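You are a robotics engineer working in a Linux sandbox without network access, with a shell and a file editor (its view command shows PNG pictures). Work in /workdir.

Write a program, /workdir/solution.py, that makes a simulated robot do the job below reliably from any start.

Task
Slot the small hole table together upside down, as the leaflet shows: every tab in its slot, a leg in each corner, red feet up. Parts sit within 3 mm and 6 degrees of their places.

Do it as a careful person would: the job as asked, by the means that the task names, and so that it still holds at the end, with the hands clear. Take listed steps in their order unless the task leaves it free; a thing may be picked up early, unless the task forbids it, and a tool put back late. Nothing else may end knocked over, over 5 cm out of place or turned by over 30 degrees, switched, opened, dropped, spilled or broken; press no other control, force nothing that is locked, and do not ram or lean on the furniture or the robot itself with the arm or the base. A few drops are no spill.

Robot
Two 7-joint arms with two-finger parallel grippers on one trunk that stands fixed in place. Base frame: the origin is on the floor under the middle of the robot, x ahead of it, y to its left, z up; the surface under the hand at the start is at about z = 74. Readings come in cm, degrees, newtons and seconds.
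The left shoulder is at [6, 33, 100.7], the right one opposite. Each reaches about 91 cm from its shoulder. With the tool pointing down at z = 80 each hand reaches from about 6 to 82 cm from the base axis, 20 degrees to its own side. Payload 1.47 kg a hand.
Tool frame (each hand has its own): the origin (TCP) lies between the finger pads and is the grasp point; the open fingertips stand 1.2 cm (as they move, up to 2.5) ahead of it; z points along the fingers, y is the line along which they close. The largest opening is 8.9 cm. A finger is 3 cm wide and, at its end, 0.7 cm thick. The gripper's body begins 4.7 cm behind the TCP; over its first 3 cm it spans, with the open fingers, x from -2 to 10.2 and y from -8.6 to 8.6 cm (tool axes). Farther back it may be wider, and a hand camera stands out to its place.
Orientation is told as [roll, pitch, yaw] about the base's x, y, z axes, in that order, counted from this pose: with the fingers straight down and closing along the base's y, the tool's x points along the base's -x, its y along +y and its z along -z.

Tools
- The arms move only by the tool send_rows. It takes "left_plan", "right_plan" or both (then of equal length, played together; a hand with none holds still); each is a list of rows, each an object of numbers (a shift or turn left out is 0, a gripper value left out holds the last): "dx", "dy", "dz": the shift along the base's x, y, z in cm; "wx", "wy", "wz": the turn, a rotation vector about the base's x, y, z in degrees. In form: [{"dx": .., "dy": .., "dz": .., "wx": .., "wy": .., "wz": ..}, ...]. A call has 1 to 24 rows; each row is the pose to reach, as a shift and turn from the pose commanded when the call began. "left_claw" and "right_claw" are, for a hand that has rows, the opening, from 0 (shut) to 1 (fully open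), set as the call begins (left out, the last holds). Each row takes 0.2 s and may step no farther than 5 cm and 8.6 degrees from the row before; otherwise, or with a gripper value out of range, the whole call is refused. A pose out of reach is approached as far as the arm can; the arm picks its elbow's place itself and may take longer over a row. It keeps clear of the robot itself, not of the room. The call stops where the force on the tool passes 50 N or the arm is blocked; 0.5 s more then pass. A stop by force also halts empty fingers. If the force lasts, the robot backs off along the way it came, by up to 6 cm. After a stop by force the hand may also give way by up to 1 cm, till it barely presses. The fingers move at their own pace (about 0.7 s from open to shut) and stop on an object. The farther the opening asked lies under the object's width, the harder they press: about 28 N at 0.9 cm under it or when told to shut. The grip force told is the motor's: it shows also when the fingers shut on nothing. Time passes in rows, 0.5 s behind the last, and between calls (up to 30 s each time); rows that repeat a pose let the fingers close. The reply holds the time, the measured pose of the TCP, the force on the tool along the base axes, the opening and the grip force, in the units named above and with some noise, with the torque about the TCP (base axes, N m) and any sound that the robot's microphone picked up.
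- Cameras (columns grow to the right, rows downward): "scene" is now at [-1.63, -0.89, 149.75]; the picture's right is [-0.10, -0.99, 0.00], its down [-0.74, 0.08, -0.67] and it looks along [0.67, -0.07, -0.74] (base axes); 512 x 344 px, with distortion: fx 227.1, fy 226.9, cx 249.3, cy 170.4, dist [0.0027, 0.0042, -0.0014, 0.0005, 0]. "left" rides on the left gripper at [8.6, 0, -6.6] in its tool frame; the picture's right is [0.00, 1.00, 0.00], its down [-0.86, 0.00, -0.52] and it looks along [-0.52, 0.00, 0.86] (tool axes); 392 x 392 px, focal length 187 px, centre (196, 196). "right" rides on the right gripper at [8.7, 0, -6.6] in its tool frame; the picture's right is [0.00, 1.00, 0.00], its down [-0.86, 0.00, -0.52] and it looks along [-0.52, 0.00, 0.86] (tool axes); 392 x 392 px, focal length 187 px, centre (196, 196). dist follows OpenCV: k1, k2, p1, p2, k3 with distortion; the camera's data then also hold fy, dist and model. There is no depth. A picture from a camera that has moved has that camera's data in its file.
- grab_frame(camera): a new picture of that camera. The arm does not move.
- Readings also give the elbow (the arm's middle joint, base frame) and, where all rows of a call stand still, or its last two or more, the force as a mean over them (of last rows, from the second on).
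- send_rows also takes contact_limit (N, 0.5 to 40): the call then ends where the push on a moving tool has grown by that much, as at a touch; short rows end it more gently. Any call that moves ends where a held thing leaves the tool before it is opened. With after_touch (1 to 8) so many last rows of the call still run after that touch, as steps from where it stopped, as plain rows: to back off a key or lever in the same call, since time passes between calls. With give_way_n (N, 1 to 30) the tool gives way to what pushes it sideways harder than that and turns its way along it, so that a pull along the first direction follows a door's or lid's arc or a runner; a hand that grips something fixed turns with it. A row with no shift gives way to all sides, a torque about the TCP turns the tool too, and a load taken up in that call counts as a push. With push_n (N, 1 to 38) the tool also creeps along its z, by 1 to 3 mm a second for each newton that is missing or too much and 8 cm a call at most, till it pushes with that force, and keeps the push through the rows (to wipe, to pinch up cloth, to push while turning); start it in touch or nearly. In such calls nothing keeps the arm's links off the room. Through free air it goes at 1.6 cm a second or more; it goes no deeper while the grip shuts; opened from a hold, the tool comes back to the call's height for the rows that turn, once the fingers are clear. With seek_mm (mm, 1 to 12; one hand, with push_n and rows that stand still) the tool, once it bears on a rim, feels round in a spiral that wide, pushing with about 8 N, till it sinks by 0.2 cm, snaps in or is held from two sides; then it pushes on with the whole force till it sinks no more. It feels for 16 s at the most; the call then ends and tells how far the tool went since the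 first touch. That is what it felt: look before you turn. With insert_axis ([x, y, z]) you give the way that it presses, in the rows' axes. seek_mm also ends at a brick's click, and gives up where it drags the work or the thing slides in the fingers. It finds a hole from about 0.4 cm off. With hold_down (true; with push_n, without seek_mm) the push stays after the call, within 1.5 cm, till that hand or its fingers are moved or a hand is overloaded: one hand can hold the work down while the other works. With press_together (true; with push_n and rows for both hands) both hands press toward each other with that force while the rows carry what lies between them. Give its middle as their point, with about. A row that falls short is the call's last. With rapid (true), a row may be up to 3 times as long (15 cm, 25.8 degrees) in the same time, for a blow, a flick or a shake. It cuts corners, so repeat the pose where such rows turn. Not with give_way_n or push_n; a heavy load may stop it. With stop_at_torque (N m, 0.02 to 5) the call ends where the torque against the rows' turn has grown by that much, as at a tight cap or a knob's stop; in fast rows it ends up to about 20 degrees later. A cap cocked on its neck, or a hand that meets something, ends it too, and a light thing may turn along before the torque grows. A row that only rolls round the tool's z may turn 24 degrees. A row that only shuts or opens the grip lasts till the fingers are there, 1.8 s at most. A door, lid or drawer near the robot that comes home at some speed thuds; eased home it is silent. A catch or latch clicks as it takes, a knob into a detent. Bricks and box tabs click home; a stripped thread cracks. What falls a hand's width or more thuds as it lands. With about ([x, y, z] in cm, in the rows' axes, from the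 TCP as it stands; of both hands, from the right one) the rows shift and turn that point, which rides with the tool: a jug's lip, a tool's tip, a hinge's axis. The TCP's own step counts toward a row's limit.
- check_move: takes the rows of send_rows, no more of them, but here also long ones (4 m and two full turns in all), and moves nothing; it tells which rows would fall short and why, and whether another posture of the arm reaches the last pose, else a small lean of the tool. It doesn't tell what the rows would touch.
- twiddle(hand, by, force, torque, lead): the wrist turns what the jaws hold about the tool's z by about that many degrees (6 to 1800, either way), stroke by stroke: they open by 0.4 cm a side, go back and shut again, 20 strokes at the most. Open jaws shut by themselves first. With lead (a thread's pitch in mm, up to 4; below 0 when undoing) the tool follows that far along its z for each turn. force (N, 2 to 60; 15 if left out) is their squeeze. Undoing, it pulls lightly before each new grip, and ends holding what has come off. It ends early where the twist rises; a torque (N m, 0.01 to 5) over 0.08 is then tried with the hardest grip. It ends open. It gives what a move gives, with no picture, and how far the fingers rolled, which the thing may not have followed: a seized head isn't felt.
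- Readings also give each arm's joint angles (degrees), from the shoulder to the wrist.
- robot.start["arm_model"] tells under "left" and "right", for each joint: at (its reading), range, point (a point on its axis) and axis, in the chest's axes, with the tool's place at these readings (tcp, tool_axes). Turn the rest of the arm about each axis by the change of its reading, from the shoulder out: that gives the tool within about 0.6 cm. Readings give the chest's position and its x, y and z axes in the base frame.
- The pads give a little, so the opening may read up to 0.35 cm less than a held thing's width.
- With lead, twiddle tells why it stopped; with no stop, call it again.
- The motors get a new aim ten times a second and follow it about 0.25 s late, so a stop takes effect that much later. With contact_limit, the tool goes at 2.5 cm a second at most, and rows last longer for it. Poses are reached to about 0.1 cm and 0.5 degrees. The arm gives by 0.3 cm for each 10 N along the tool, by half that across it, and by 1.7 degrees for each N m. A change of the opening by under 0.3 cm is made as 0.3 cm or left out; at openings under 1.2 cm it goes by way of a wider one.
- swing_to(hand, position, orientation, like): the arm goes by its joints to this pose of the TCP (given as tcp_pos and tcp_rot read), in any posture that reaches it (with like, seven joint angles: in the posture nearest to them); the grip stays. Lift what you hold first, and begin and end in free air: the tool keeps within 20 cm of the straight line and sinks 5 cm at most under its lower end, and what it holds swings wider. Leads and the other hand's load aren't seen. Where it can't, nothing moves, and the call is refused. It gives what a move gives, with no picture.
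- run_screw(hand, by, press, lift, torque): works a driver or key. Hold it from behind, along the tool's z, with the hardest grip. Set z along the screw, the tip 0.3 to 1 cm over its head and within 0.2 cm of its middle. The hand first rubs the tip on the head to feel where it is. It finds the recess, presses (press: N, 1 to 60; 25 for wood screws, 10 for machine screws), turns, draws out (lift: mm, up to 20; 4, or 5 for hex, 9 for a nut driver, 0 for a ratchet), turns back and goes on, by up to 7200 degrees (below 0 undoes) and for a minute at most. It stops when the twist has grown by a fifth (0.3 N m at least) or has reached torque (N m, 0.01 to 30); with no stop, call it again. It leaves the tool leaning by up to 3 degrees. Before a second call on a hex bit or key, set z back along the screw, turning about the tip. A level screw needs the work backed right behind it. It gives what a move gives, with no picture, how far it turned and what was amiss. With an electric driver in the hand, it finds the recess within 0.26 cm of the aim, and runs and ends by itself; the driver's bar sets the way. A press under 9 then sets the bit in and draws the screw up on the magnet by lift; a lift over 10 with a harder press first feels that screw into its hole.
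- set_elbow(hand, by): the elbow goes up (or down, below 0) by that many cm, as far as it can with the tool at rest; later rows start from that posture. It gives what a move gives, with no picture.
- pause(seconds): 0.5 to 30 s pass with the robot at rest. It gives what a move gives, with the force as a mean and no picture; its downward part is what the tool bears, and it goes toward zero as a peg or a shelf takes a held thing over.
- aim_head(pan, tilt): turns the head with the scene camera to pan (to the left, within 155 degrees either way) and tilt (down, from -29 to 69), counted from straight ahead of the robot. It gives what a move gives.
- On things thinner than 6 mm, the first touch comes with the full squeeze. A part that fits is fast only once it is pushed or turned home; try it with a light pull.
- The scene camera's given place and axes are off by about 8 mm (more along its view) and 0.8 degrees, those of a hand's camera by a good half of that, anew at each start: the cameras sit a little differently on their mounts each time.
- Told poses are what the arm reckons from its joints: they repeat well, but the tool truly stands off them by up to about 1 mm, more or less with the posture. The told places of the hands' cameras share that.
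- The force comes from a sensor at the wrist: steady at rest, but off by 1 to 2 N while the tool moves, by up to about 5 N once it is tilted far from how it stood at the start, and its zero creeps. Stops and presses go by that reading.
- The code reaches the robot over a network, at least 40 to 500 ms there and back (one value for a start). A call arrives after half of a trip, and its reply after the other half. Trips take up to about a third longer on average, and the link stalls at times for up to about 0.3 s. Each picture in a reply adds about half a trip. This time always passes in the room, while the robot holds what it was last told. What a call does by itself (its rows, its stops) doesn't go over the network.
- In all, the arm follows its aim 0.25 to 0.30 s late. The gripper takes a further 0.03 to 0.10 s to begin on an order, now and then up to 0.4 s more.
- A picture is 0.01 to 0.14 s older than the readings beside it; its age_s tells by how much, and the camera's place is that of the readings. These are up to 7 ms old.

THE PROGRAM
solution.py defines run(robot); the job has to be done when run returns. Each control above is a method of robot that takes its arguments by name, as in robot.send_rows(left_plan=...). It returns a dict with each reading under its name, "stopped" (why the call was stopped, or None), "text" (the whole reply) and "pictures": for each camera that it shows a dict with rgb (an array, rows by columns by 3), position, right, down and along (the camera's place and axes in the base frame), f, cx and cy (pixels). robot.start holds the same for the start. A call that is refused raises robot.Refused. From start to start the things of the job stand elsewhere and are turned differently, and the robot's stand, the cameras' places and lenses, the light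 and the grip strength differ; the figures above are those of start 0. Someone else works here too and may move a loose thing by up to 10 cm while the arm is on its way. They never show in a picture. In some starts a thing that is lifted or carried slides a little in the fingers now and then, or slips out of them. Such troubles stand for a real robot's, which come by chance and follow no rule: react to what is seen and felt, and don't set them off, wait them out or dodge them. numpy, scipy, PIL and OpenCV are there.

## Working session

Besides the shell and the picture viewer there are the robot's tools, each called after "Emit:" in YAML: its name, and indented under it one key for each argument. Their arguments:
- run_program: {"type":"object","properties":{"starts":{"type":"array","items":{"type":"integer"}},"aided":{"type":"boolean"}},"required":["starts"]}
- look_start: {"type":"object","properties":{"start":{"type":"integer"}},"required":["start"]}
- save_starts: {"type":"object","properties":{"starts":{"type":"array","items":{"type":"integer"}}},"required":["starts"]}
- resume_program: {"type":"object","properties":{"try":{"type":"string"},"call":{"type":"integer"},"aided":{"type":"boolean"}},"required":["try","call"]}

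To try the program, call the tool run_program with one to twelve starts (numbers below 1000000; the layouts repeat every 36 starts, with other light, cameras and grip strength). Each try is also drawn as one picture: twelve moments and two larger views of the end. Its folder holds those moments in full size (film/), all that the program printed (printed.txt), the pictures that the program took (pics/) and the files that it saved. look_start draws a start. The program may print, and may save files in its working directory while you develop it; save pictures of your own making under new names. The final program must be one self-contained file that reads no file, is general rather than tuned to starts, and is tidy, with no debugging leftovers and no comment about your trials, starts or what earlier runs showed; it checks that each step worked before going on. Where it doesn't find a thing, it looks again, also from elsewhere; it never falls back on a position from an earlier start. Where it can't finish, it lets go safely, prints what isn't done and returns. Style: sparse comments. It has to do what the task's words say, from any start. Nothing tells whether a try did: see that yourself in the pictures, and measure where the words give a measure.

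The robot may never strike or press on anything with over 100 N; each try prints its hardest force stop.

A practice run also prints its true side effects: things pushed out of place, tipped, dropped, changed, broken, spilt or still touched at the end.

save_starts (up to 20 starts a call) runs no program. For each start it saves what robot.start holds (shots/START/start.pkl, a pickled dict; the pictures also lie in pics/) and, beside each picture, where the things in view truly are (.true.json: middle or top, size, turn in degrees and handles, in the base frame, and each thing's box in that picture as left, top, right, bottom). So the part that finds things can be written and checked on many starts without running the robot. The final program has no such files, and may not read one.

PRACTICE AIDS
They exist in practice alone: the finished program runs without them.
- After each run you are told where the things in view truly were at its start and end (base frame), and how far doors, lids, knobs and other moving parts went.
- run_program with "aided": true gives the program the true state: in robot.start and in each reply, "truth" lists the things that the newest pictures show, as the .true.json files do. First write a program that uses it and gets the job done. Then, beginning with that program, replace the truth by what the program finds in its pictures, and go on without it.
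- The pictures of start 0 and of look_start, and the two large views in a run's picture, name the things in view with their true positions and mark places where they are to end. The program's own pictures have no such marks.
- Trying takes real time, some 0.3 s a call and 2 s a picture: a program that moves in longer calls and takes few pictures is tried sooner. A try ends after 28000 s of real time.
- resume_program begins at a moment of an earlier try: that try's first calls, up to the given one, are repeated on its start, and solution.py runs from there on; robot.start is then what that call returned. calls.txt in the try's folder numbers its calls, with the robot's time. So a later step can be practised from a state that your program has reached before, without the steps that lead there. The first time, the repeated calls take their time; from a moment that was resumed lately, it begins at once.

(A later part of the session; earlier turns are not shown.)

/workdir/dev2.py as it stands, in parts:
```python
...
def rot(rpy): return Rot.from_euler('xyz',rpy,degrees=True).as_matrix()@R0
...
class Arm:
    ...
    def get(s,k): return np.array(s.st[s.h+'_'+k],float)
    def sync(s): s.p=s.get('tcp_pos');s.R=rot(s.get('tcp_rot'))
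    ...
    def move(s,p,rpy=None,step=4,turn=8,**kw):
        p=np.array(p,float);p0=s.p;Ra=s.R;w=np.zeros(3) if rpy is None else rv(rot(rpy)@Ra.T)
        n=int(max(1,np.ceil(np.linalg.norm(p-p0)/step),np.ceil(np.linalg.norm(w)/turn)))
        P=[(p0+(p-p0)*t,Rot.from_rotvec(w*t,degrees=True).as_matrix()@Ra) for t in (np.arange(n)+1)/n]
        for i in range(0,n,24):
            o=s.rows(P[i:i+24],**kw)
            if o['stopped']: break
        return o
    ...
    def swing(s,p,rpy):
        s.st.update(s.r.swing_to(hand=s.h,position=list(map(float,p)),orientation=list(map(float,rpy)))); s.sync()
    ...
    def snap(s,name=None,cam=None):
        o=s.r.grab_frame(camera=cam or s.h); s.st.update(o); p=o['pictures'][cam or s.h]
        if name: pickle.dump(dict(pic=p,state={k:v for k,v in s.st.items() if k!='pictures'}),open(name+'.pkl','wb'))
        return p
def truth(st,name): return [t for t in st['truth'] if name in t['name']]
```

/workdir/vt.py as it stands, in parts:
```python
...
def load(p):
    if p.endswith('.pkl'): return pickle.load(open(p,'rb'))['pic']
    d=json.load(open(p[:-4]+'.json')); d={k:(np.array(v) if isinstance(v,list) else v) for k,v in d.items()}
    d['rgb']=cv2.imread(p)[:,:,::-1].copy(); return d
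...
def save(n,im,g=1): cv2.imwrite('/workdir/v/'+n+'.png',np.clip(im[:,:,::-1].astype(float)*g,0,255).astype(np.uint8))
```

```bash
cd /workdir && ls && cat dev2.py && cat exp1.py && cat vt.py && cat tab.py
```

```text
dev2.py
devlib.py
exp1.py
pics
runs
shots
solution.py
src
start0
tab.py
up.py
v
vt.py
import numpy as np, cv2, json, pickle, time
from scipy.spatial.transform import Rotation as Rot
np.set_printoptions(precision=2,suppress=True,linewidth=200)
R0=np.diag([-1.,1,-1]); K=('dx','dy','dz','wx','wy','wz')
def rot(rpy): return Rot.from_euler('xyz',rpy,degrees=True).as_matrix()@R0
def rv(R): return Rot.from_matrix(R).as_rotvec(degrees=True)
class Arm:
    def __init__(s,robot,h,state):
        s.r=robot;s.h=h;s.st=state;s.sync()
    def get(s,k): return np.array(s.st[s.h+'_'+k],float)
    def sync(s): s.p=s.get('tcp_pos');s.R=rot(s.get('tcp_rot'))
    def rows(s,poses,claw=None,**kw):
        rows=[dict(zip(K,map(float,np.r_[p-s.p,rv(R@s.R.T)]))) for p,R in poses]
        if claw is not None: kw[s.h+'_claw']=claw
        o=s.r.send_rows(**{s.h+'_plan':rows},**kw); s.st.update(o)
        if o['stopped']: s.sync()
        else: s.p,s.R=np.array(poses[-1][0],float),poses[-1][1]
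        return o
    def move(s,p,rpy=None,step=4,turn=8,**kw):
        p=np.array(p,float);p0=s.p;Ra=s.R;w=np.zeros(3) if rpy is None else rv(rot(rpy)@Ra.T)
        n=int(max(1,np.ceil(np.linalg.norm(p-p0)/step),np.ceil(np.linalg.norm(w)/turn)))
        P=[(p0+(p-p0)*t,Rot.from_rotvec(w*t,degrees=True).as_matrix()@Ra) for t in (np.arange(n)+1)/n]
        for i in range(0,n,24):
            o=s.rows(P[i:i+24],**kw)
            if o['stopped']: break
        return o
    def claw(s,w): return s.rows([(s.p,s.R)],claw=w/8.9)
    def swing(s,p,rpy):
        s.st.update(s.r.swing_to(hand=s.h,position=list(map(float,p)),orientation=list(map(float,rpy)))); s.sync()
    def show(s,tag=''): print(tag,s.st['clock'],*[s.get(k) for k in ('tcp_pos','tcp_rot','contact_force','torque','grip_width')],(s.st['stopped'] or '')[:70])
    def snap(s,name=None,cam=None):
        o=s.r.grab_frame(camera=cam or s.h); s.st.update(o); p=o['pictures'][cam or s.h]
        if name: pickle.dump(dict(pic=p,state={k:v for k,v in s.st.items() if k!='pictures'}),open(name+'.pkl','wb'))
        return p
def truth(st,name): return [t for t in st['truth'] if name in t['name']]
from vt import *
from scipy.spatial.transform import Rotation as Rot
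from scipy.optimize import least_squares
from scipy.ndimage import map_coordinates
np.set_printoptions(precision=3,suppress=True,linewidth=200)
def frame(x,y,z,yaw):
    T=np.eye(4);T[:3,:3]=Rot.from_euler('z',yaw,degrees=True).as_matrix();T[:3,3]=x,y,z;return T
def pr(p,fix,X):
    R=np.stack([p['right'],p['down'],p['along']],1); R=Rot.from_matrix(R).as_matrix()
    c=(X-p['position'])@R-fix[:3]; c=c@Rot.from_rotvec(fix[3:6],degrees=True).as_matrix()
    xy=c[...,:2]/c[...,2:]; r2=(xy**2).sum(-1,keepdims=True)
    return xy*(1+fix[7]*r2)*p['f']*(1+fix[6])+195.5
def eye(p,fix): return p['position']+np.stack([p['right'],p['down'],p['along']],1)@fix[:3]
# geometry: pitch fixed 5
G0=dict(r=.8,L=12.8,W=10.3,lr_u=4,lr_v=5,lr_l=1.2,lr_w=.23,cr_u=7.5,cr_v=2.4,cr_l=1.,cr_w=.23,la_u=8.2,la_v=9.55,la_l=1.2,la_w=.23,sa_u=12.05,sa_v=5.6,sa_l=1.,sa_w=.23)
def model(g):
    P=[];N=[];C=[]
    a=np.arange(16)*np.pi/8;c=np.c_[np.cos(a),np.sin(a)]
    for u in range(-2,3):
        for v in (-7.5,-2.5,2.5,7.5): P.append([u*5,v]+g['r']*c);N.append(-c);C+=[0]*16
    def box(cu,cv,hu,hv,sg,nu,nv,cl):
        for s in (-1,1):
            t=np.linspace(-1,1,nu+2)[1:-1];P.append(np.c_[cu+t*hu,np.full(nu,cv+s*hv)]);N.append(np.tile([0,s*sg],(nu,1)))
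            t=np.linspace(-1,1,nv+2)[1:-1];P.append(np.c_[np.full(nv,cu+s*hu),cv+t*hv]);N.append(np.tile([s*sg,0],(nv,1)))
            C.extend([cl]*(nu+nv))
    box(0,0,g['L'],g['W'],1,40,32,1)
    for k in ('lr','cr','la','sa'):
        for su in (-1,1):
            for sv in (-1,1):
                if k[0]=='l': box(su*g[k+'_u'],sv*g[k+'_v'],g[k+'_l'],g[k+'_w'],-1,5,1,2)
                else: box(su*g[k+'_u'],sv*g[k+'_v'],g[k+'_w'],g[k+'_l'],-1,1,5,2)
    P=np.vstack(P);N=np.vstack(N);return np.c_[P,0*P[:,0]],np.c_[N,0*P[:,0]],np.array(C)
def measure(p,fix,T,g,reach):
    P,N,C=model(g);X=P@T[:3,:3].T+T[:3,3];n3=N@T[:3,:3].T;t3=np.cross([0,0,1],n3)
    uv=pr(p,fix,X);t=pr(p,fix,X+.01*t3)-uv;t/=np.linalg.norm(t,axis=1,keepdims=True);n=np.c_[t[:,1],-t[:,0]]
    n*=np.sign(((pr(p,fix,X+.01*n3)-uv)*n).sum(1))[:,None]
    wall=((pr(p,fix,X-[0,0,.6])-uv)*n).sum(1)
    s=np.arange(-reach-1,reach+1.01,.25)
    q=uv[:,None,None]+s[None,:,None,None]*n[:,None,None]+np.array([-.7,0,.7])[None,None,:,None]*t[:,None,None]
    prof=np.stack([map_coordinates(p['rgb'][...,c].astype(float),[q[...,1],q[...,0]],order=3) for c in range(3)],-1).mean(2)
    gr=np.linalg.norm(prof[:,4:]-prof[:,:-4],axis=-1);s=s[2:-2]
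    pk=np.zeros_like(gr,bool);pk[:,1:-1]=(gr[:,1:-1]>=gr[:,:-2])&(gr[:,1:-1]>gr[:,2:])
    sc=np.where(pk,gr*np.exp(-.5*(s/(reach*.6))**2),0);i=sc.argmax(1).clip(1,len(s)-2);k=np.arange(len(i))
    a,b,c=gr[k,i-1],gr[k,i],gr[k,i+1];d=s[i]+.25*.5*(a-c)/np.minimum(a-2*b+c,-1e-6)
    ok=(sc.max(1)>8)&(uv>3).all(1)&(uv[:,0]<388)&(uv[:,1]<365)&~((uv[:,1]>230)&(abs(abs(uv[:,0]-196)-130)<70))
    return ok,uv+d[:,None]*n,n,wall,b,C,d
if __name__=='__main__':
    pics=[load(f'runs/005_start15/cl{i}.pkl') for i in range(7)]
    keys=list(G0);x=np.r_[np.zeros(8),58.8,16.7,74.6,-94,[G0[k] for k in keys],np.zeros(18)]
    def unpack(x): return x[:8],frame(*x[8:12]),dict(zip(keys,x[12:])),np.r_[0,0,0,x[-18:]].reshape(-1,3)
    for it,reach in enumerate([7,6,4,3,2,2,1.5,1.5,1.5]):
        fix,T,g,off=unpack(x);M=[]
        for p,o in zip(pics,off):
            To=T.copy();To[:3,3]+=o;M.append(measure(p,fix,To,g,reach))
        free=np.r_[0:6,8:12] if it<4 else np.arange(len(x))
        def res(y,split=False):
            z=x.copy();z[free]=y;fix,T,g,off=unpack(z);P=model(g)[0]@T[:3,:3].T+T[:3,3];r=[]
            for p,o,(ok,uv,n,wall,b,C,d) in zip(pics,off,M):
                u=ok&((wall<0)|(wall>1.5))&((C<2)|(it>3)); r.append(((uv-pr(p,fix,P+o))*n).sum(1)[u])
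            return r if split else np.concatenate(r+[off.ravel()*2,(z[12:12+len(keys)]-[G0[k] for k in keys])*.3])
        x[free]=least_squares(res,x[free],loss='cauchy',f_scale=reach*.15).x
        print(x[:12],[round(float(np.median(abs(r))),3) for r in res(x[free],True)])
    print({k:round(float(v),3) for k,v in unpack(x)[2].items()});print(unpack(x)[3])
    ok,uv,n,wall,b,C,d=[np.concatenate([m[i] for m in M]) for i in range(7)]
    for c in range(3):
        print(c,[(lo,int(u.sum()),round(float(np.median(d[u])),2),round(float(np.median(abs(d[u]-np.median(d[u])))),2)) for lo,hi in zip([-20,-3,-1,0,1,2,3,4],[-3,-1,0,1,2,3,4,20]) for u in [ok&(C==c)&(wall>lo)&(wall<=hi)] if u.any()])
    save('a',cv2.resize(pics[6]['rgb'],None,fx=3,fy=3,interpolation=cv2.INTER_NEAREST),1.3)
import numpy as np, cv2, pickle, json
def load(p):
    if p.endswith('.pkl'): return pickle.load(open(p,'rb'))['pic']
    d=json.load(open(p[:-4]+'.json')); d={k:(np.array(v) if isinstance(v,list) else v) for k,v in d.items()}
    d['rgb']=cv2.imread(p)[:,:,::-1].copy(); return d
def proj(p,X):
    d=np.asarray(X,float)-p['position']; z=d@p['along']
    return np.stack([p['cx']+p['f']*(d@p['right'])/z,p['cy']+p.get('fy',p['f'])*(d@p['down'])/z],-1)
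def rect(p,o,u,v,w,h,s,off=0.5):
    a,b=np.meshgrid((np.arange(int(w*s))+.5)/s-w/2,(np.arange(int(h*s))+.5)/s-h/2)
    X=np.array(o)+a[...,None]*np.array(u)+b[...,None]*np.array(v)
    q=(proj(p,X)-off).astype(np.float32)
    return cv2.remap(p['rgb'],q[...,0],q[...,1],cv2.INTER_CUBIC)
def save(n,im,g=1): cv2.imwrite('/workdir/v/'+n+'.png',np.clip(im[:,:,::-1].astype(float)*g,0,255).astype(np.uint8))
import json,pickle,glob
for s in range(36):
    th={}
    for c in ['scene','left','right']:
        for t in json.load(open(f'shots/{s}/pics/000_{c}.true.json'))['things']:
            th[(t['name'],tuple(t['centre']))]=t
    d=pickle.load(open(f'shots/{s}/start.pkl','rb'))
    print('---',s,d['left_tcp_pos'],d['right_tcp_pos'],d['text'].split('\n')[-1], d['pictures']['scene']['position'],d['pictures']['scene']['f'],d['pictures']['left']['f'],d['pictures']['right']['f'])
    out=[]
    for (n,c),t in th.items():
        if any(k in n for k in ['rib','apron','leg','hole plate']):
            out.append(f"{''.join(w[0] for w in n.split())}{list(c)}{t['yaw']:.0f}"+(f"{t['size']}" if 'plate' in n else ''))
    print('  ',' '.join(out).replace(', ',','))
```

View /workdir/start0/pics/000_scene.png

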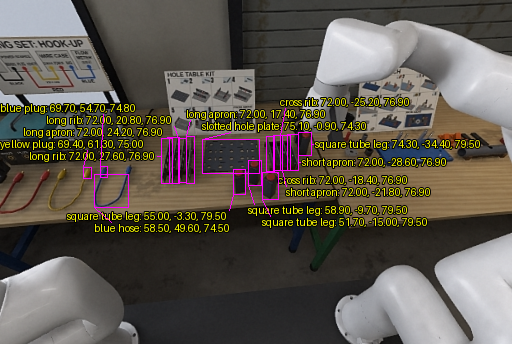

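```bash
cd /workdir && python3 tab.py | sed -e 's/,76.9\]0/]/g; s/,79.5\]/]/g; s/,74.3\]/]/g' | awk 'NR%2==1{printf "%s %s\n",$1,$2; next}{print}' | python3 -c "
import sys,re
L=sys.stdin.read().split('\n')
for a,b in zip(L[0::2],L[1::2]):
    s=a.split()[1]
    pl=re.findall(r'shp\[([^\]]*)\](-?\d+)(\[[^\]]*\])',b)
    la=re.findall(r'la\[([^\]]*)\]',b); cr=re.findall(r'cr\[([^\]]*)\]',b)
    legs=re.findall(r'stl\[([^\]]*)\](-?\d+)',b)
    print(s,'P',pl[0][0],pl[0][1],'LA',sorted(la)[0],'legs',' '.join(f'({p}){y}' for p,y in legs))
"
python3 - <<'E'
import pickle
d=pickle.load(open('/workdir/shots/0/start.pkl','rb'))
print(d.keys()); print(d['arm_model']); print({k:v for k,v in d['pictures']['scene'].items() if k!='rgb'}); print({k:v for k,v in d['pictures']['left'].items() if k!='rgb'})
E
```

```text
0 P 75.1,-0.9 -93 LA 72.0,17.4 legs (58.9,-9.7)-29 (74.3,-34.4)-100 (55.0,-3.3)96 (51.7,-15.0)135
1 P 63.2,-0.9 -97 LA 62.0,17.4 legs (43.5,-25.7)-148 (45.0,-17.0)-159 (46.0,21.3)-173 (42.7,2.3)-144
2 P 54.7,6.8 -91 LA 57.0,22.4 legs (71.4,-32.5)-6 (38.3,-8.7)50 (39.4,23.1)-42 (38.0,3.9)-76
3 P 61.8,2.0 -178 LA 62.0,22.4 legs (59.9,-29.2)135 (41.7,-29.6)104 (47.3,-13.4)7 (43.9,-22.8)7
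4 P 71.6,12.0 -86 LA 72.0,27.4 legs (54.2,-2.9)-100 (55.2,-12.5)61 (56.2,15.7)-167 (53.9,6.3)-101
5 P 58.2,4.4 -100 LA 62.0,22.4 legs (54.4,-29.9)66 (64.3,-29.0)61 (44.1,26.4)51 (48.9,-14.5)-178
6 P 62.8,-3.5 -92 LA 62.0,12.4 legs (47.2,-16.1)24 (67.5,-42.3)167 (45.1,-5.9)95 (46.4,-26.5)-157
7 P 59.1,0.8 104 LA 62.0,17.4 legs (48.0,-18.7)7 (43.1,-31.2)-48 (42.5,14.8)-92 (41.4,-12.1)-50
8 P 65.7,0.1 -7 LA 67.0,17.4 legs (80.8,-34.7)-110 (53.6,-21.7)172 (48.1,22.0)141 (52.5,-36.0)-109
9 P 73.1,14.0 -91 LA 72.0,32.4 legs (65.0,-20.9)-142 (87.1,-17.4)161 (56.7,-0.9)23 (57.4,22.7)136
10 P 67.9,2.2 -90 LA 67.0,22.4 legs (48.7,-10.7)165 (63.8,-31.4)-97 (53.1,10.1)6 (52.2,1.5)103
11 P 47.6,9.5 -177 LA 57.0,22.4 legs (60.6,-6.4)-85 (52.3,-29.5)-122 (41.0,34.5)-144 (39.2,-21.4)-17
12 P 65.1,2.5 -92 LA 62.0,22.4 legs (45.2,-13.6)123 (59.0,-30.0)106 (49.7,4.8)76 (44.9,-2.3)-29
13 P 63.6,5.4 96 LA 62.0,22.4 legs (76.8,-30.0)-6 (46.4,-28.1)6 (45.0,13.8)-105 (46.0,-7.0)121
14 P 62.2,2.9 -84 LA 62.0,22.4 legs (45.7,-27.8)-80 (61.6,-29.4)65 (45.6,29.7)-7 (44.5,19.7)-74
15 P 58.8,16.7 -94 LA 57.0,32.4 legs (41.6,6.6)-33 (39.6,-5.0)-32 (39.4,29.8)174 (43.2,15.4)-37
16 P 68.8,13.3 -81 LA 67.0,32.4 legs (51.2,-16.8)-66 (60.5,-20.4)-101 (48.3,17.4)98 (48.5,-6.0)85
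17 P 67.8,10.7 -1 LA 67.0,27.4 legs (90.3,-21.5)-76 (64.0,-24.7)-50 (50.6,-16.6)-81 (50.3,-8.4)-142
18 P 57.3,3.6 107 LA 57.0,22.4 legs (52.2,-30.9)61 (73.4,-34.2)-43 (38.5,6.5)-89 (39.4,-15.8)175
19 P 73.4,12.1 -92 LA 72.0,32.4 legs (55.8,-11.1)-116 (72.0,-21.0)-92 (53.7,19.3)73 (55.1,30.1)-146
20 P 64.5,10.4 -84 LA 62.0,27.4 legs (53.8,-25.9)129 (71.4,-25.9)109 (46.9,13.2)104 (41.4,6.0)92
21 P 64.1,12.9 -99 LA 62.0,32.4 legs (50.0,-21.3)57 (76.9,-18.6)-64 (42.1,23.1)-150 (47.3,10.7)-147
22 P 71.9,-1.7 -77 LA 72.0,17.4 legs (54.1,-31.5)158 (57.6,-24.5)170 (54.9,8.3)107 (54.6,-2.5)164
23 P 61.8,11.1 8 LA 62.0,32.4 legs (50.8,-17.9)109 (59.0,-22.6)-18 (43.0,-0.5)-131 (43.7,27.5)-17
24 P 62.9,5.5 -84 LA 62.0,22.4 legs (47.8,-26.8)74 (69.1,-29.8)134 (41.5,-12.8)107 (44.9,-1.4)-13
25 P 67.0,2.0 -174 LA 67.0,17.4 legs (51.5,-28.0)-156 (79.8,-34.4)-178 (45.7,14.2)150 (71.1,-35.2)19
26 P 67.3,6.2 -85 LA 67.0,22.4 legs (51.7,-9.8)164 (59.5,-31.8)-22 (49.2,6.5)-49 (49.6,-20.7)-59
27 P 58.8,8.5 -85 LA 57.0,27.4 legs (43.1,-5.9)100 (80.3,-24.1)-13 (42.8,16.8)-145 (56.4,-24.2)124
28 P 65.8,7.2 -94 LA 67.0,27.4 legs (53.2,-10.8)-94 (67.9,-26.9)-171 (49.0,16.2)-95 (52.6,-18.8)-1
29 P 61.8,11.8 -9 LA 62.0,27.4 legs (51.0,-27.3)-109 (77.3,-25.7)-68 (42.8,15.3)-138 (40.2,-3.7)148
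30 P 57.9,9.0 0 LA 57.0,27.4 legs (40.0,-11.1)-61 (62.3,-24.2)-86 (39.3,-3.0)-120 (38.8,11.7)-87
31 P 70.2,5.7 -88 LA 72.0,22.4 legs (70.6,-30.0)-92 (93.3,-24.5)-70 (53.0,23.3)61 (52.7,7.6)-89
32 P 67.1,-6.3 80 LA 67.0,12.4 legs (81.1,-35.2)4 (49.8,-35.6)120 (54.0,-27.1)-2 (49.1,3.7)170
33 P 72.3,-7.3 -80 LA 72.0,12.4 legs (66.0,-40.6)-18 (91.2,-34.8)-127 (54.6,-29.1)-37 (52.9,2.5)55
34 P 65.9,5.7 -101 LA 67.0,22.4 legs (51.6,-23.1)109 (78.6,-29.7)20 (49.2,-16.0)74 (48.7,-3.0)-77
35 P 69.1,11.7 -84 LA 67.0,27.4 legs (52.2,-4.5)83 (51.9,-12.3)22 (47.9,17.7)78 (48.1,8.0)167
dict_keys(['stopped', 'text', 'clock', 'left_tcp_pos', 'left_tcp_rot', 'left_contact_force', 'left_torque', 'left_grip_width', 'left_grip_force', 'left_joint angles', 'left_elbow', 'right_tcp_pos', 'right_tcp_rot', 'right_contact_force', 'right_torque', 'right_grip_width', 'right_grip_force', 'right_joint angles', 'right_elbow', 'chest position', 'chest axes', 'head pan, tilt', 'pictures', 'arm_model'])
{'left': {'at': [-26.37, 7.52, -13.7, 97.76, 1.84, 74.97, 139.6], 'range': [[-175.0, 175.0], [-116.0, 118.0], [-175.0, 175.0], [-3.0, 181.0], [-175.0, 175.0], [-95.0, 178.0], [-175.0, 175.0]], 'point': [[6.0, 33.0, 0.0], [6.0, 33.0, 0.0], [9.44, 34.7, 29.05], [13.41, 38.06, 28.38], [40.28, 60.63, 26.96], [40.28, 60.63, 26.96], [46.06, 65.56, 17.26]], 'axis': [[0.0, 0.0, -1.0], [-0.4442, 0.8959, 0.0], [-0.1172, -0.0581, -0.9914], [-0.642, 0.7661, 0.031], [-0.735, -0.6264, 0.2598], [-0.6487, 0.7611, 0.0], [0.0004, 0.0004, 1.0]], 'slides': [False, False, False, False, False, False, False], 'tcp': [46.05, 65.55, 2.28], 'tool_axes': [[-1.0, -0.0007, 0.0004], [-0.0007, 1.0, -0.0004], [-0.0004, -0.0004, -1.0]]}, 'right': {'at': [94.78, -41.99, -56.49, 112.23, -33.97, 93.56, -135.95], 'range': [[-175.0, 175.0],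 [-116.0, 118.0], [-175.0, 175.0], [-3.0, 181.0], [-175.0, 175.0], [-95.0, 178.0], [-175.0, 175.0]], 'point': [[6.0, -33.0, 0.0], [6.0, -33.0, 0.0], [7.63, -52.53, 21.78], [11.82, -50.02, 23.72], [39.09, -29.6, 32.21], [39.09, -29.6, 32.21], [44.53, -24.31, 22.5]], 'axis': [[0.0, 0.0, 1.0], [-0.9965, -0.0833, 0.0], [0.0558, -0.6667, 0.7432], [-0.6018, 0.5715, 0.5578], [0.7164, 0.6951, 0.0607], [-0.6964, 0.7177, 0.0], [-0.001, -0.0009, -1.0]], 'slides': [False, False, False, False, False, False, False], 'tcp': [44.52, -24.33, 7.52], 'tool_axes': [[-1.0, -0.0015, 0.001], [-0.0015, 1.0, -0.0009], [-0.001, -0.0009, -1.0]]}}
{'position': array([ -1.63,  -0.89, 149.75]), 'right': array([-0.1024, -0.9947,  0.    ]), 'down': array([-0.736 ,  0.0757, -0.6727]), 'along': array([ 0.6692, -0.0689, -0.7399]), 'f': 227.1, 'cx': 249.3, 'cy': 170.4, 'fy': 226.9, 'dist': array([ 0.0027,  0.0042, -0.0014,  0.0005,  0.    ]), 'model': 'radial', 'age_s': 0.025}
{'position': array([ 37.32,  65.59, 109.63]), 'right': array([-9.0e-04,  1.0e+00, -2.9e-03]), 'down': array([0.8562, 0.0024, 0.5167]), 'along': array([ 0.5167, -0.002 , -0.8562]), 'f': 187.2, 'cx': 196.0, 'cy': 196.0, 'age_s': 0.039}
```

```bash
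cd /workdir && python3 - <<'E'
from vt import *
ims=[load(f'runs/005_start15/{n}.pkl')['rgb'] for n in ['cl0','cl3','la_above','la_grip','lr_held','lr_side']]
save('a',np.vstack([np.hstack(ims[:3]),np.hstack(ims[3:])]),1.2)
E
```

```text
(no output)
```

View /workdir/v/a.png

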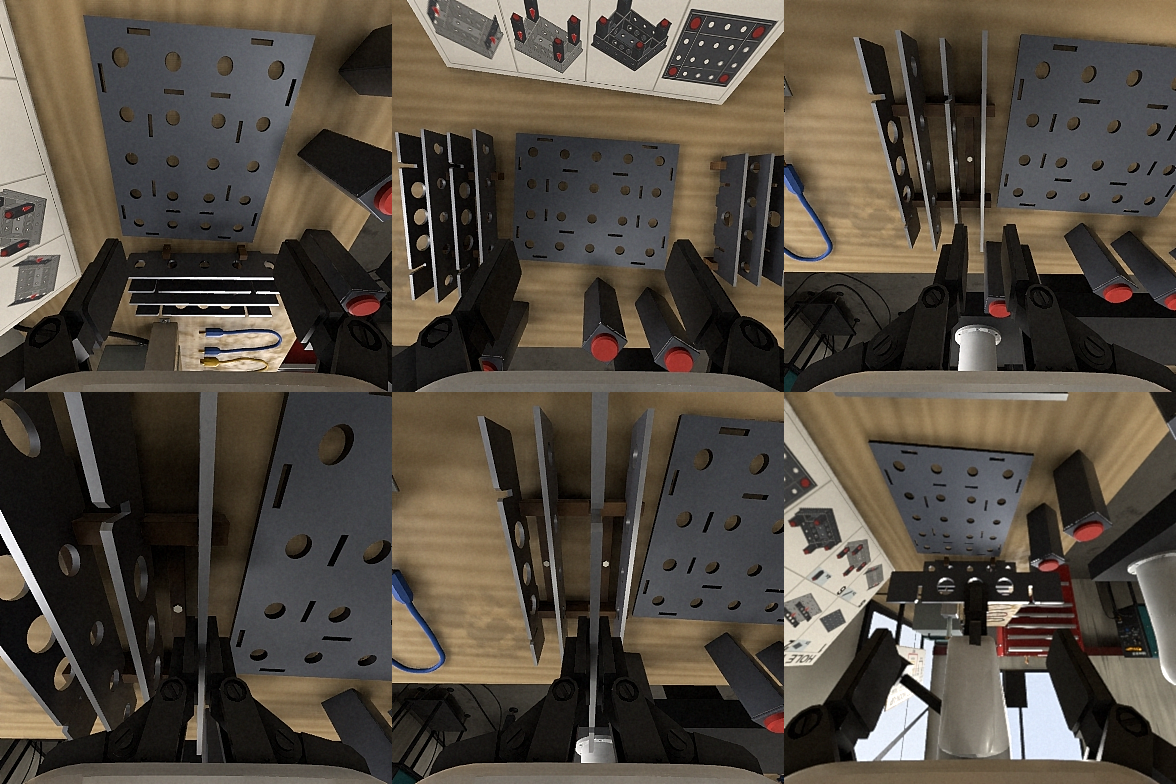

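```bash
cd /workdir && python3 - <<'E'
import pickle,numpy as np,json
A=[]
for s in range(36):
    d=pickle.load(open(f'shots/{s}/start.pkl','rb'))
    A.append(np.r_[d['left_tcp_pos'],d['left_tcp_rot'],d['right_tcp_pos'],d['right_tcp_rot'],d['head pan, tilt'],d['chest position']])
np.set_printoptions(precision=1,suppress=True,linewidth=200)
A=np.array(A);print(A.min(0));print(A.max(0));print(A[:8])
for s in (0,15,33):
    th={}
    for c in ['scene','left','right']:
        for t in json.load(open(f'shots/{s}/pics/000_{c}.true.json'))['things']:
            th[(t['name'],tuple(t['centre']))]=t
    print(s,[(n,c,t['size']) for (n,c),t in th.items() if not any(k in n for k in ['rib','apron','leg','hole plate'])])
E
ls runs | head -50; ls runs/005_start15 runs/005_start15/pics | head -60
```

```text
[ 30.    7.2  97.5  -0.1  -0.2  -0.1  30.8 -67.8  98.2  -0.2  -0.1  -0.1 -21.4  41.2  -0.   -0.  100.7]
[ 55.8  65.6 108.3   0.2   0.1   0.1  58.   -3.  108.3   0.1   0.1   0.2  17.2  54.7   0.    0.  100.7]
[[ 46.   65.6 103.    0.    0.    0.1  44.5 -24.3 108.2  -0.1   0.1   0.1  -5.9  47.7   0.    0.  100.7]
 [ 44.1  14.1 105.2   0.    0.    0.   39.8 -23.7 108.    0.   -0.1   0.1  -6.   51.7   0.   -0.  100.7]
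 [ 48.9  21.5  98.5  -0.1  -0.1   0.1  40.8 -22.  102.7   0.   -0.1   0.  -11.2  53.4  -0.    0.  100.7]
 [ 44.3  13.4 101.9   0.    0.    0.   40.5 -22.2 108.1   0.   -0.1   0.2  -2.7  51.6  -0.    0.  100.7]
 [ 46.1  26.6  99.9   0.    0.    0.   50.9 -10.2 100.3   0.    0.    0.1  15.9  41.6  -0.   -0.  100.7]
 [ 43.3  16.3 105.9  -0.1   0.    0.   42.2 -19.2 103.   -0.1  -0.1   0.    0.6  50.8   0.    0.  100.7]
 [ 38.5   7.2 107.6   0.    0.    0.   43.5 -33.  100.1   0.    0.    0.1  -6.4  50.9  -0.    0.  100.7]
 [ 44.9  11.  103.3   0.    0.    0.   43.6 -24.6 102.9   0.    0.    0.   -3.5  52.6  -0.   -0.  100.7]]
003_start1
004_start11
005_start15
006_start18
007_start18
008_start18
009_start14
010_start14
011_start14
012_start15
012_start18
012_start2
012_start27
012_start30
012_start39
012_start41
012_start42
012_start43
012_start48
012_start49
012_start51
runs/005_start15:
calls.txt
cl0.pkl
cl0.png
cl1.pkl
cl1.png
cl2.pkl
cl2.png
cl3.pkl
cl3.png
cl4.pkl
cl4.png
cl5.pkl
cl5.png
cl6.pkl
cl6.png
film
film.png
la_above.pkl
la_above.png
la_grip.pkl
la_grip.png
la_held.pkl
la_held.png
la_near.pkl
la_near.png
la_scene.pkl
la_scene.png
la_side.pkl
la_side.png
lr_above.pkl
lr_above.png
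lr_grip.pkl
lr_grip.png
lr_held.pkl
lr_held.png
lr_near.pkl
lr_near.png
lr_scene.pkl
lr_scene.png
lr_side.pkl
lr_side.png
pics
printed.txt
solution.py

runs/005_start15/pics:
000_left.json
000_left.png
000_right.json
000_right.png
000_scene.json
000_scene.png
011_left.json
011_left.png
016_left.json
016_left.png
021_left.json
021_left.png
025_left.jsonTraceback (most recent call last):
  File "<stdin>", line 13, in <module>
KeyError: 'size'
```

```bash
cd /workdir && python3 - <<'E'
from vt import *
ims=[]
for n in ['la','lr','cr','sa']:
    p=load(f'runs/006_start18/{n}_s1.pkl'); ims.append(cv2.resize(p['rgb'][60:300],None,fx=1.6,fy=1.6,interpolation=cv2.INTER_CUBIC))
save('a',np.vstack([np.hstack(ims[:2]),np.hstack(ims[2:])]),1.5)
E
```

```text
(no output)
```

View /workdir/v/a.png

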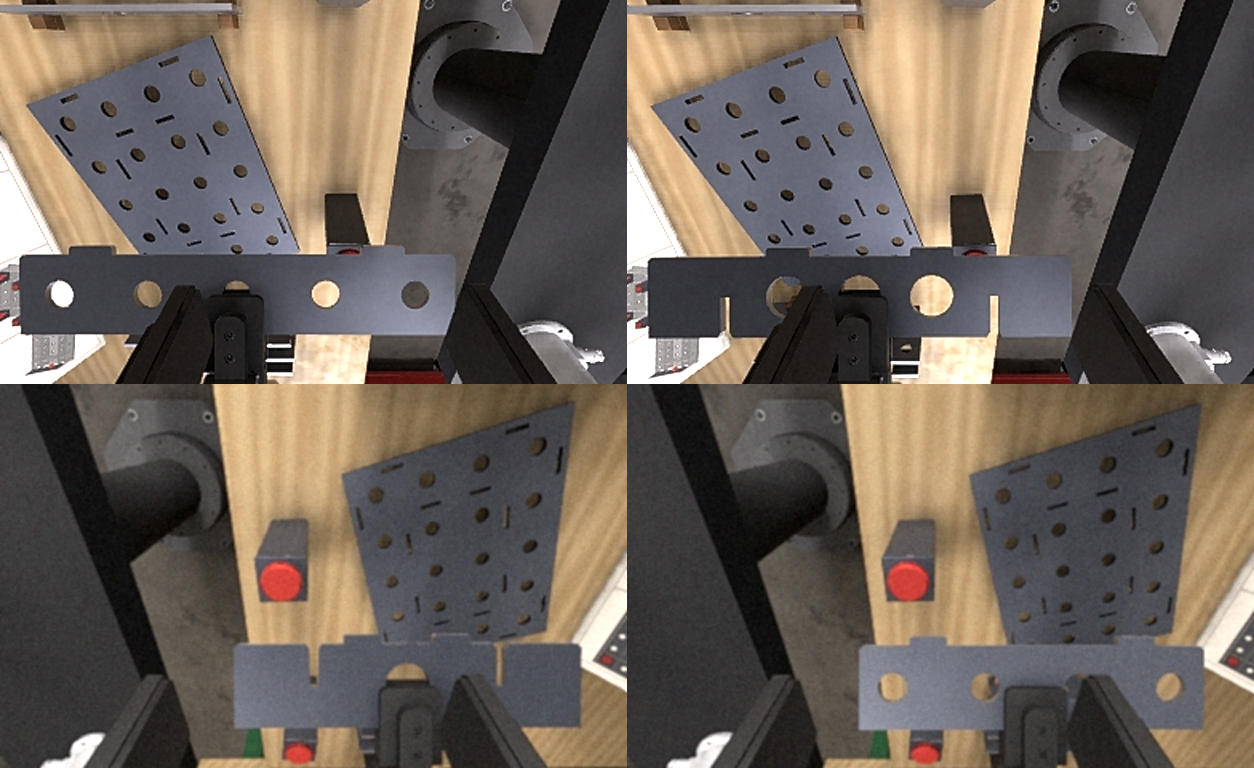

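```bash
cd /workdir && cat dev2.py > solution.py && cat >> solution.py <<'E'
def look_pose(target,yaw,tilt,dist):
    R=rot([0,tilt,yaw]); along=R@np.array([-.52,0,.854]); 
    d=R@np.array([-.62,0,.78])
    return np.array(target)-d*dist-R@np.array([8.6,0,-6.6])
def run(robot):
    st=dict(robot.start); L=Arm(robot,'left',st); Rr=Arm(robot,'right',st)
    log=open('log.txt','w')
    pl=np.array(truth(st,'hole plate')[0]['centre']) if truth(st,'hole plate') else None
    order=[(L,1),(Rr,-1)]
    for A,s in order:
        A.move([A.p[0],A.p[1],110])
    for A,s in order:
        A.move([38,s*48,112])
    for A,s in order:
        A.swing([38,s*48,112],[0,0,180+s*20]); print(A.get('joint angles'),file=log)
    robot.aim_head(pan=0,tilt=45)
    L.snap(cam='scene'); pl=np.array(truth(st,'hole plate')[0]['centre'])
    o=robot.check_move(left_plan=[dict(dx=20,dy=-30,dz=-10),dict(dx=50,dy=-50,dz=-30),dict(dx=20,dy=-30,dz=-10,wz=170)]); print({k:v for k,v in o.items()},file=log)
    for A,s in order:
        for off,yaw,tilt,dist in [((0,18),180,30,34),((0,0),180,30,28),((0,0),180-s*60,20,28),((0,0),180+s*50,10,30),((-6,0),180-s*20,0,28),((0,14),180-s*100,30,30),((0,26),180,30,28),((-8,30),180+s*30,30,36)]:
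            t=pl+[off[0],s*off[1],0]
            p=look_pose(t,yaw,tilt,dist)
            o=A.move(p,[0,tilt,yaw]); print(p,A.get('tcp_pos'),A.get('tcp_rot'),A.get('joint angles'),o['stopped'],file=log)
            A.sync(); A.snap()
        A.move([38,s*48,112],[0,0,180+s*20])
    log.close()
E
echo ok
```

```text
ok
```

Emit:
run_program:
  starts: [0,33]
  aided: true

```text
start 0: the program ran to its end; ended at 80 s after 43 calls; force stops 0; side effects: none; picture: runs/013_start0/film.png
truly, at the start (base frame, cm): slotted hole plate middle [75.1, -0.9, 74.3], turned -93.0 degrees; long rib middle [72.0, 27.6, 76.9], turned 0.0 degrees; long apron middle [72.0, 24.2, 76.9], turned 0.0 degrees; long rib middle [72.0, 20.8, 76.9], turned 0.0 degrees; long apron middle [72.0, 17.4, 76.9], turned 0.0 degrees; cross rib middle [72.0, -18.4, 76.9], turned 0.0 degrees; short apron middle [72.0, -21.8, 76.9], turned 0.0 degrees; cross rib middle [72.0, -25.2, 76.9], turned 0.0 degrees; short apron middle [72.0, -28.6, 76.9], turned 0.0 degrees; square tube leg middle [58.9, -9.7, 79.5], turned -29.0 degrees; square tube leg middle [74.3, -34.4, 79.5], turned -100.0 degrees; square tube leg middle [55.0, -3.3, 79.5], turned 96.0 degrees; square tube leg middle [51.7, -15.0, 79.5], turned 135.0 degrees; blue hose middle [58.5, 49.6, 74.5]; yellow plug middle [69.4, 61.3, 75.0], turned -90.0 degrees; blue plug middle [69.7, 54.7, 74.8], turned -90.0 degrees
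truly, at the end (base frame, cm): slotted hole plate middle [75.1, -0.9, 74.3], turned -93.0 degrees; long rib middle [72.0, 27.6, 76.9], turned 0.0 degrees; long apron middle [72.0, 24.2, 76.9], turned 0.0 degrees; long rib middle [72.0, 20.8, 76.9], turned 0.0 degrees; long apron middle [72.0, 17.4, 76.9], turned 0.0 degrees; cross rib middle [72.0, -18.4, 76.9], turned 0.0 degrees; short apron middle [72.0, -21.8, 76.9], turned 0.0 degrees; cross rib middle [72.0, -25.2, 76.9], turned 0.0 degrees; short apron middle [72.0, -28.6, 76.9], turned 0.0 degrees; square tube leg middle [58.9, -9.7, 79.5], turned -29.0 degrees; square tube leg middle [74.3, -34.4, 79.5], turned -100.0 degrees; square tube leg middle [55.0, -3.3, 79.5], turned 96.0 degrees; square tube leg middle [51.7, -15.0, 79.5], turned 135.0 degrees; blue hose middle [58.5, 49.6, 74.5]

start 33: the program ran to its end; ended at 60 s after 43 calls; force stops 0; side effects: none; picture: runs/013_start33/film.png
truly, at the start (base frame, cm): slotted hole plate middle [72.3, -7.3, 74.3], turned -80.0 degrees; long rib middle [72.0, 22.6, 76.9], turned 0.0 degrees; long apron middle [72.0, 19.2, 76.9], turned 0.0 degrees; long rib middle [72.0, 15.8, 76.9], turned 0.0 degrees; long apron middle [72.0, 12.4, 76.9], turned 0.0 degrees; cross rib middle [72.0, -23.4, 76.9], turned 0.0 degrees; short apron middle [72.0, -26.8, 76.9], turned 0.0 degrees; cross rib middle [72.0, -30.2, 76.9], turned 0.0 degrees; short apron middle [72.0, -33.6, 76.9], turned 0.0 degrees; square tube leg middle [66.0, -40.6, 79.5], turned -18.0 degrees; square tube leg middle [91.2, -34.8, 79.5], turned -127.0 degrees; square tube leg middle [54.6, -29.1, 79.5], turned -37.0 degrees; square tube leg middle [52.9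, 2.5, 79.5], turned 55.0 degrees; blue hose middle [58.5, 44.6, 74.5]; yellow plug middle [69.4, 56.3, 75.0], turned -90.0 degrees; blue plug middle [69.7, 49.7, 74.8], turned -90.0 degrees
truly, at the end (base frame, cm): slotted hole plate middle [72.3, -7.3, 74.3], turned -80.0 degrees; long rib middle [72.0, 22.6, 76.9], turned 0.0 degrees; long apron middle [72.0, 19.2, 76.9], turned 0.0 degrees; long rib middle [72.0, 15.8, 76.9], turned 0.0 degrees; long apron middle [72.0, 12.4, 76.9], turned 0.0 degrees; cross rib middle [72.0, -23.4, 76.9], turned 0.0 degrees; short apron middle [72.0, -26.8, 76.9], turned 0.0 degrees; cross rib middle [72.0, -30.2, 76.9], turned 0.0 degrees; short apron middle [72.0, -33.6, 76.9], turned 0.0 degrees; square tube leg middle [66.0, -40.6, 79.5], turned -18.0 degrees; square tube leg middle [91.2, -34.8, 79.5], turned -127.0 degrees; square tube leg middle [54.6, -29.1, 79.5], turned -37.0 degrees; square tube leg middle [52.9, 2.5, 79.5], turned 55.0 degrees; blue hose middle [58.5, 44.6, 74.5]
```

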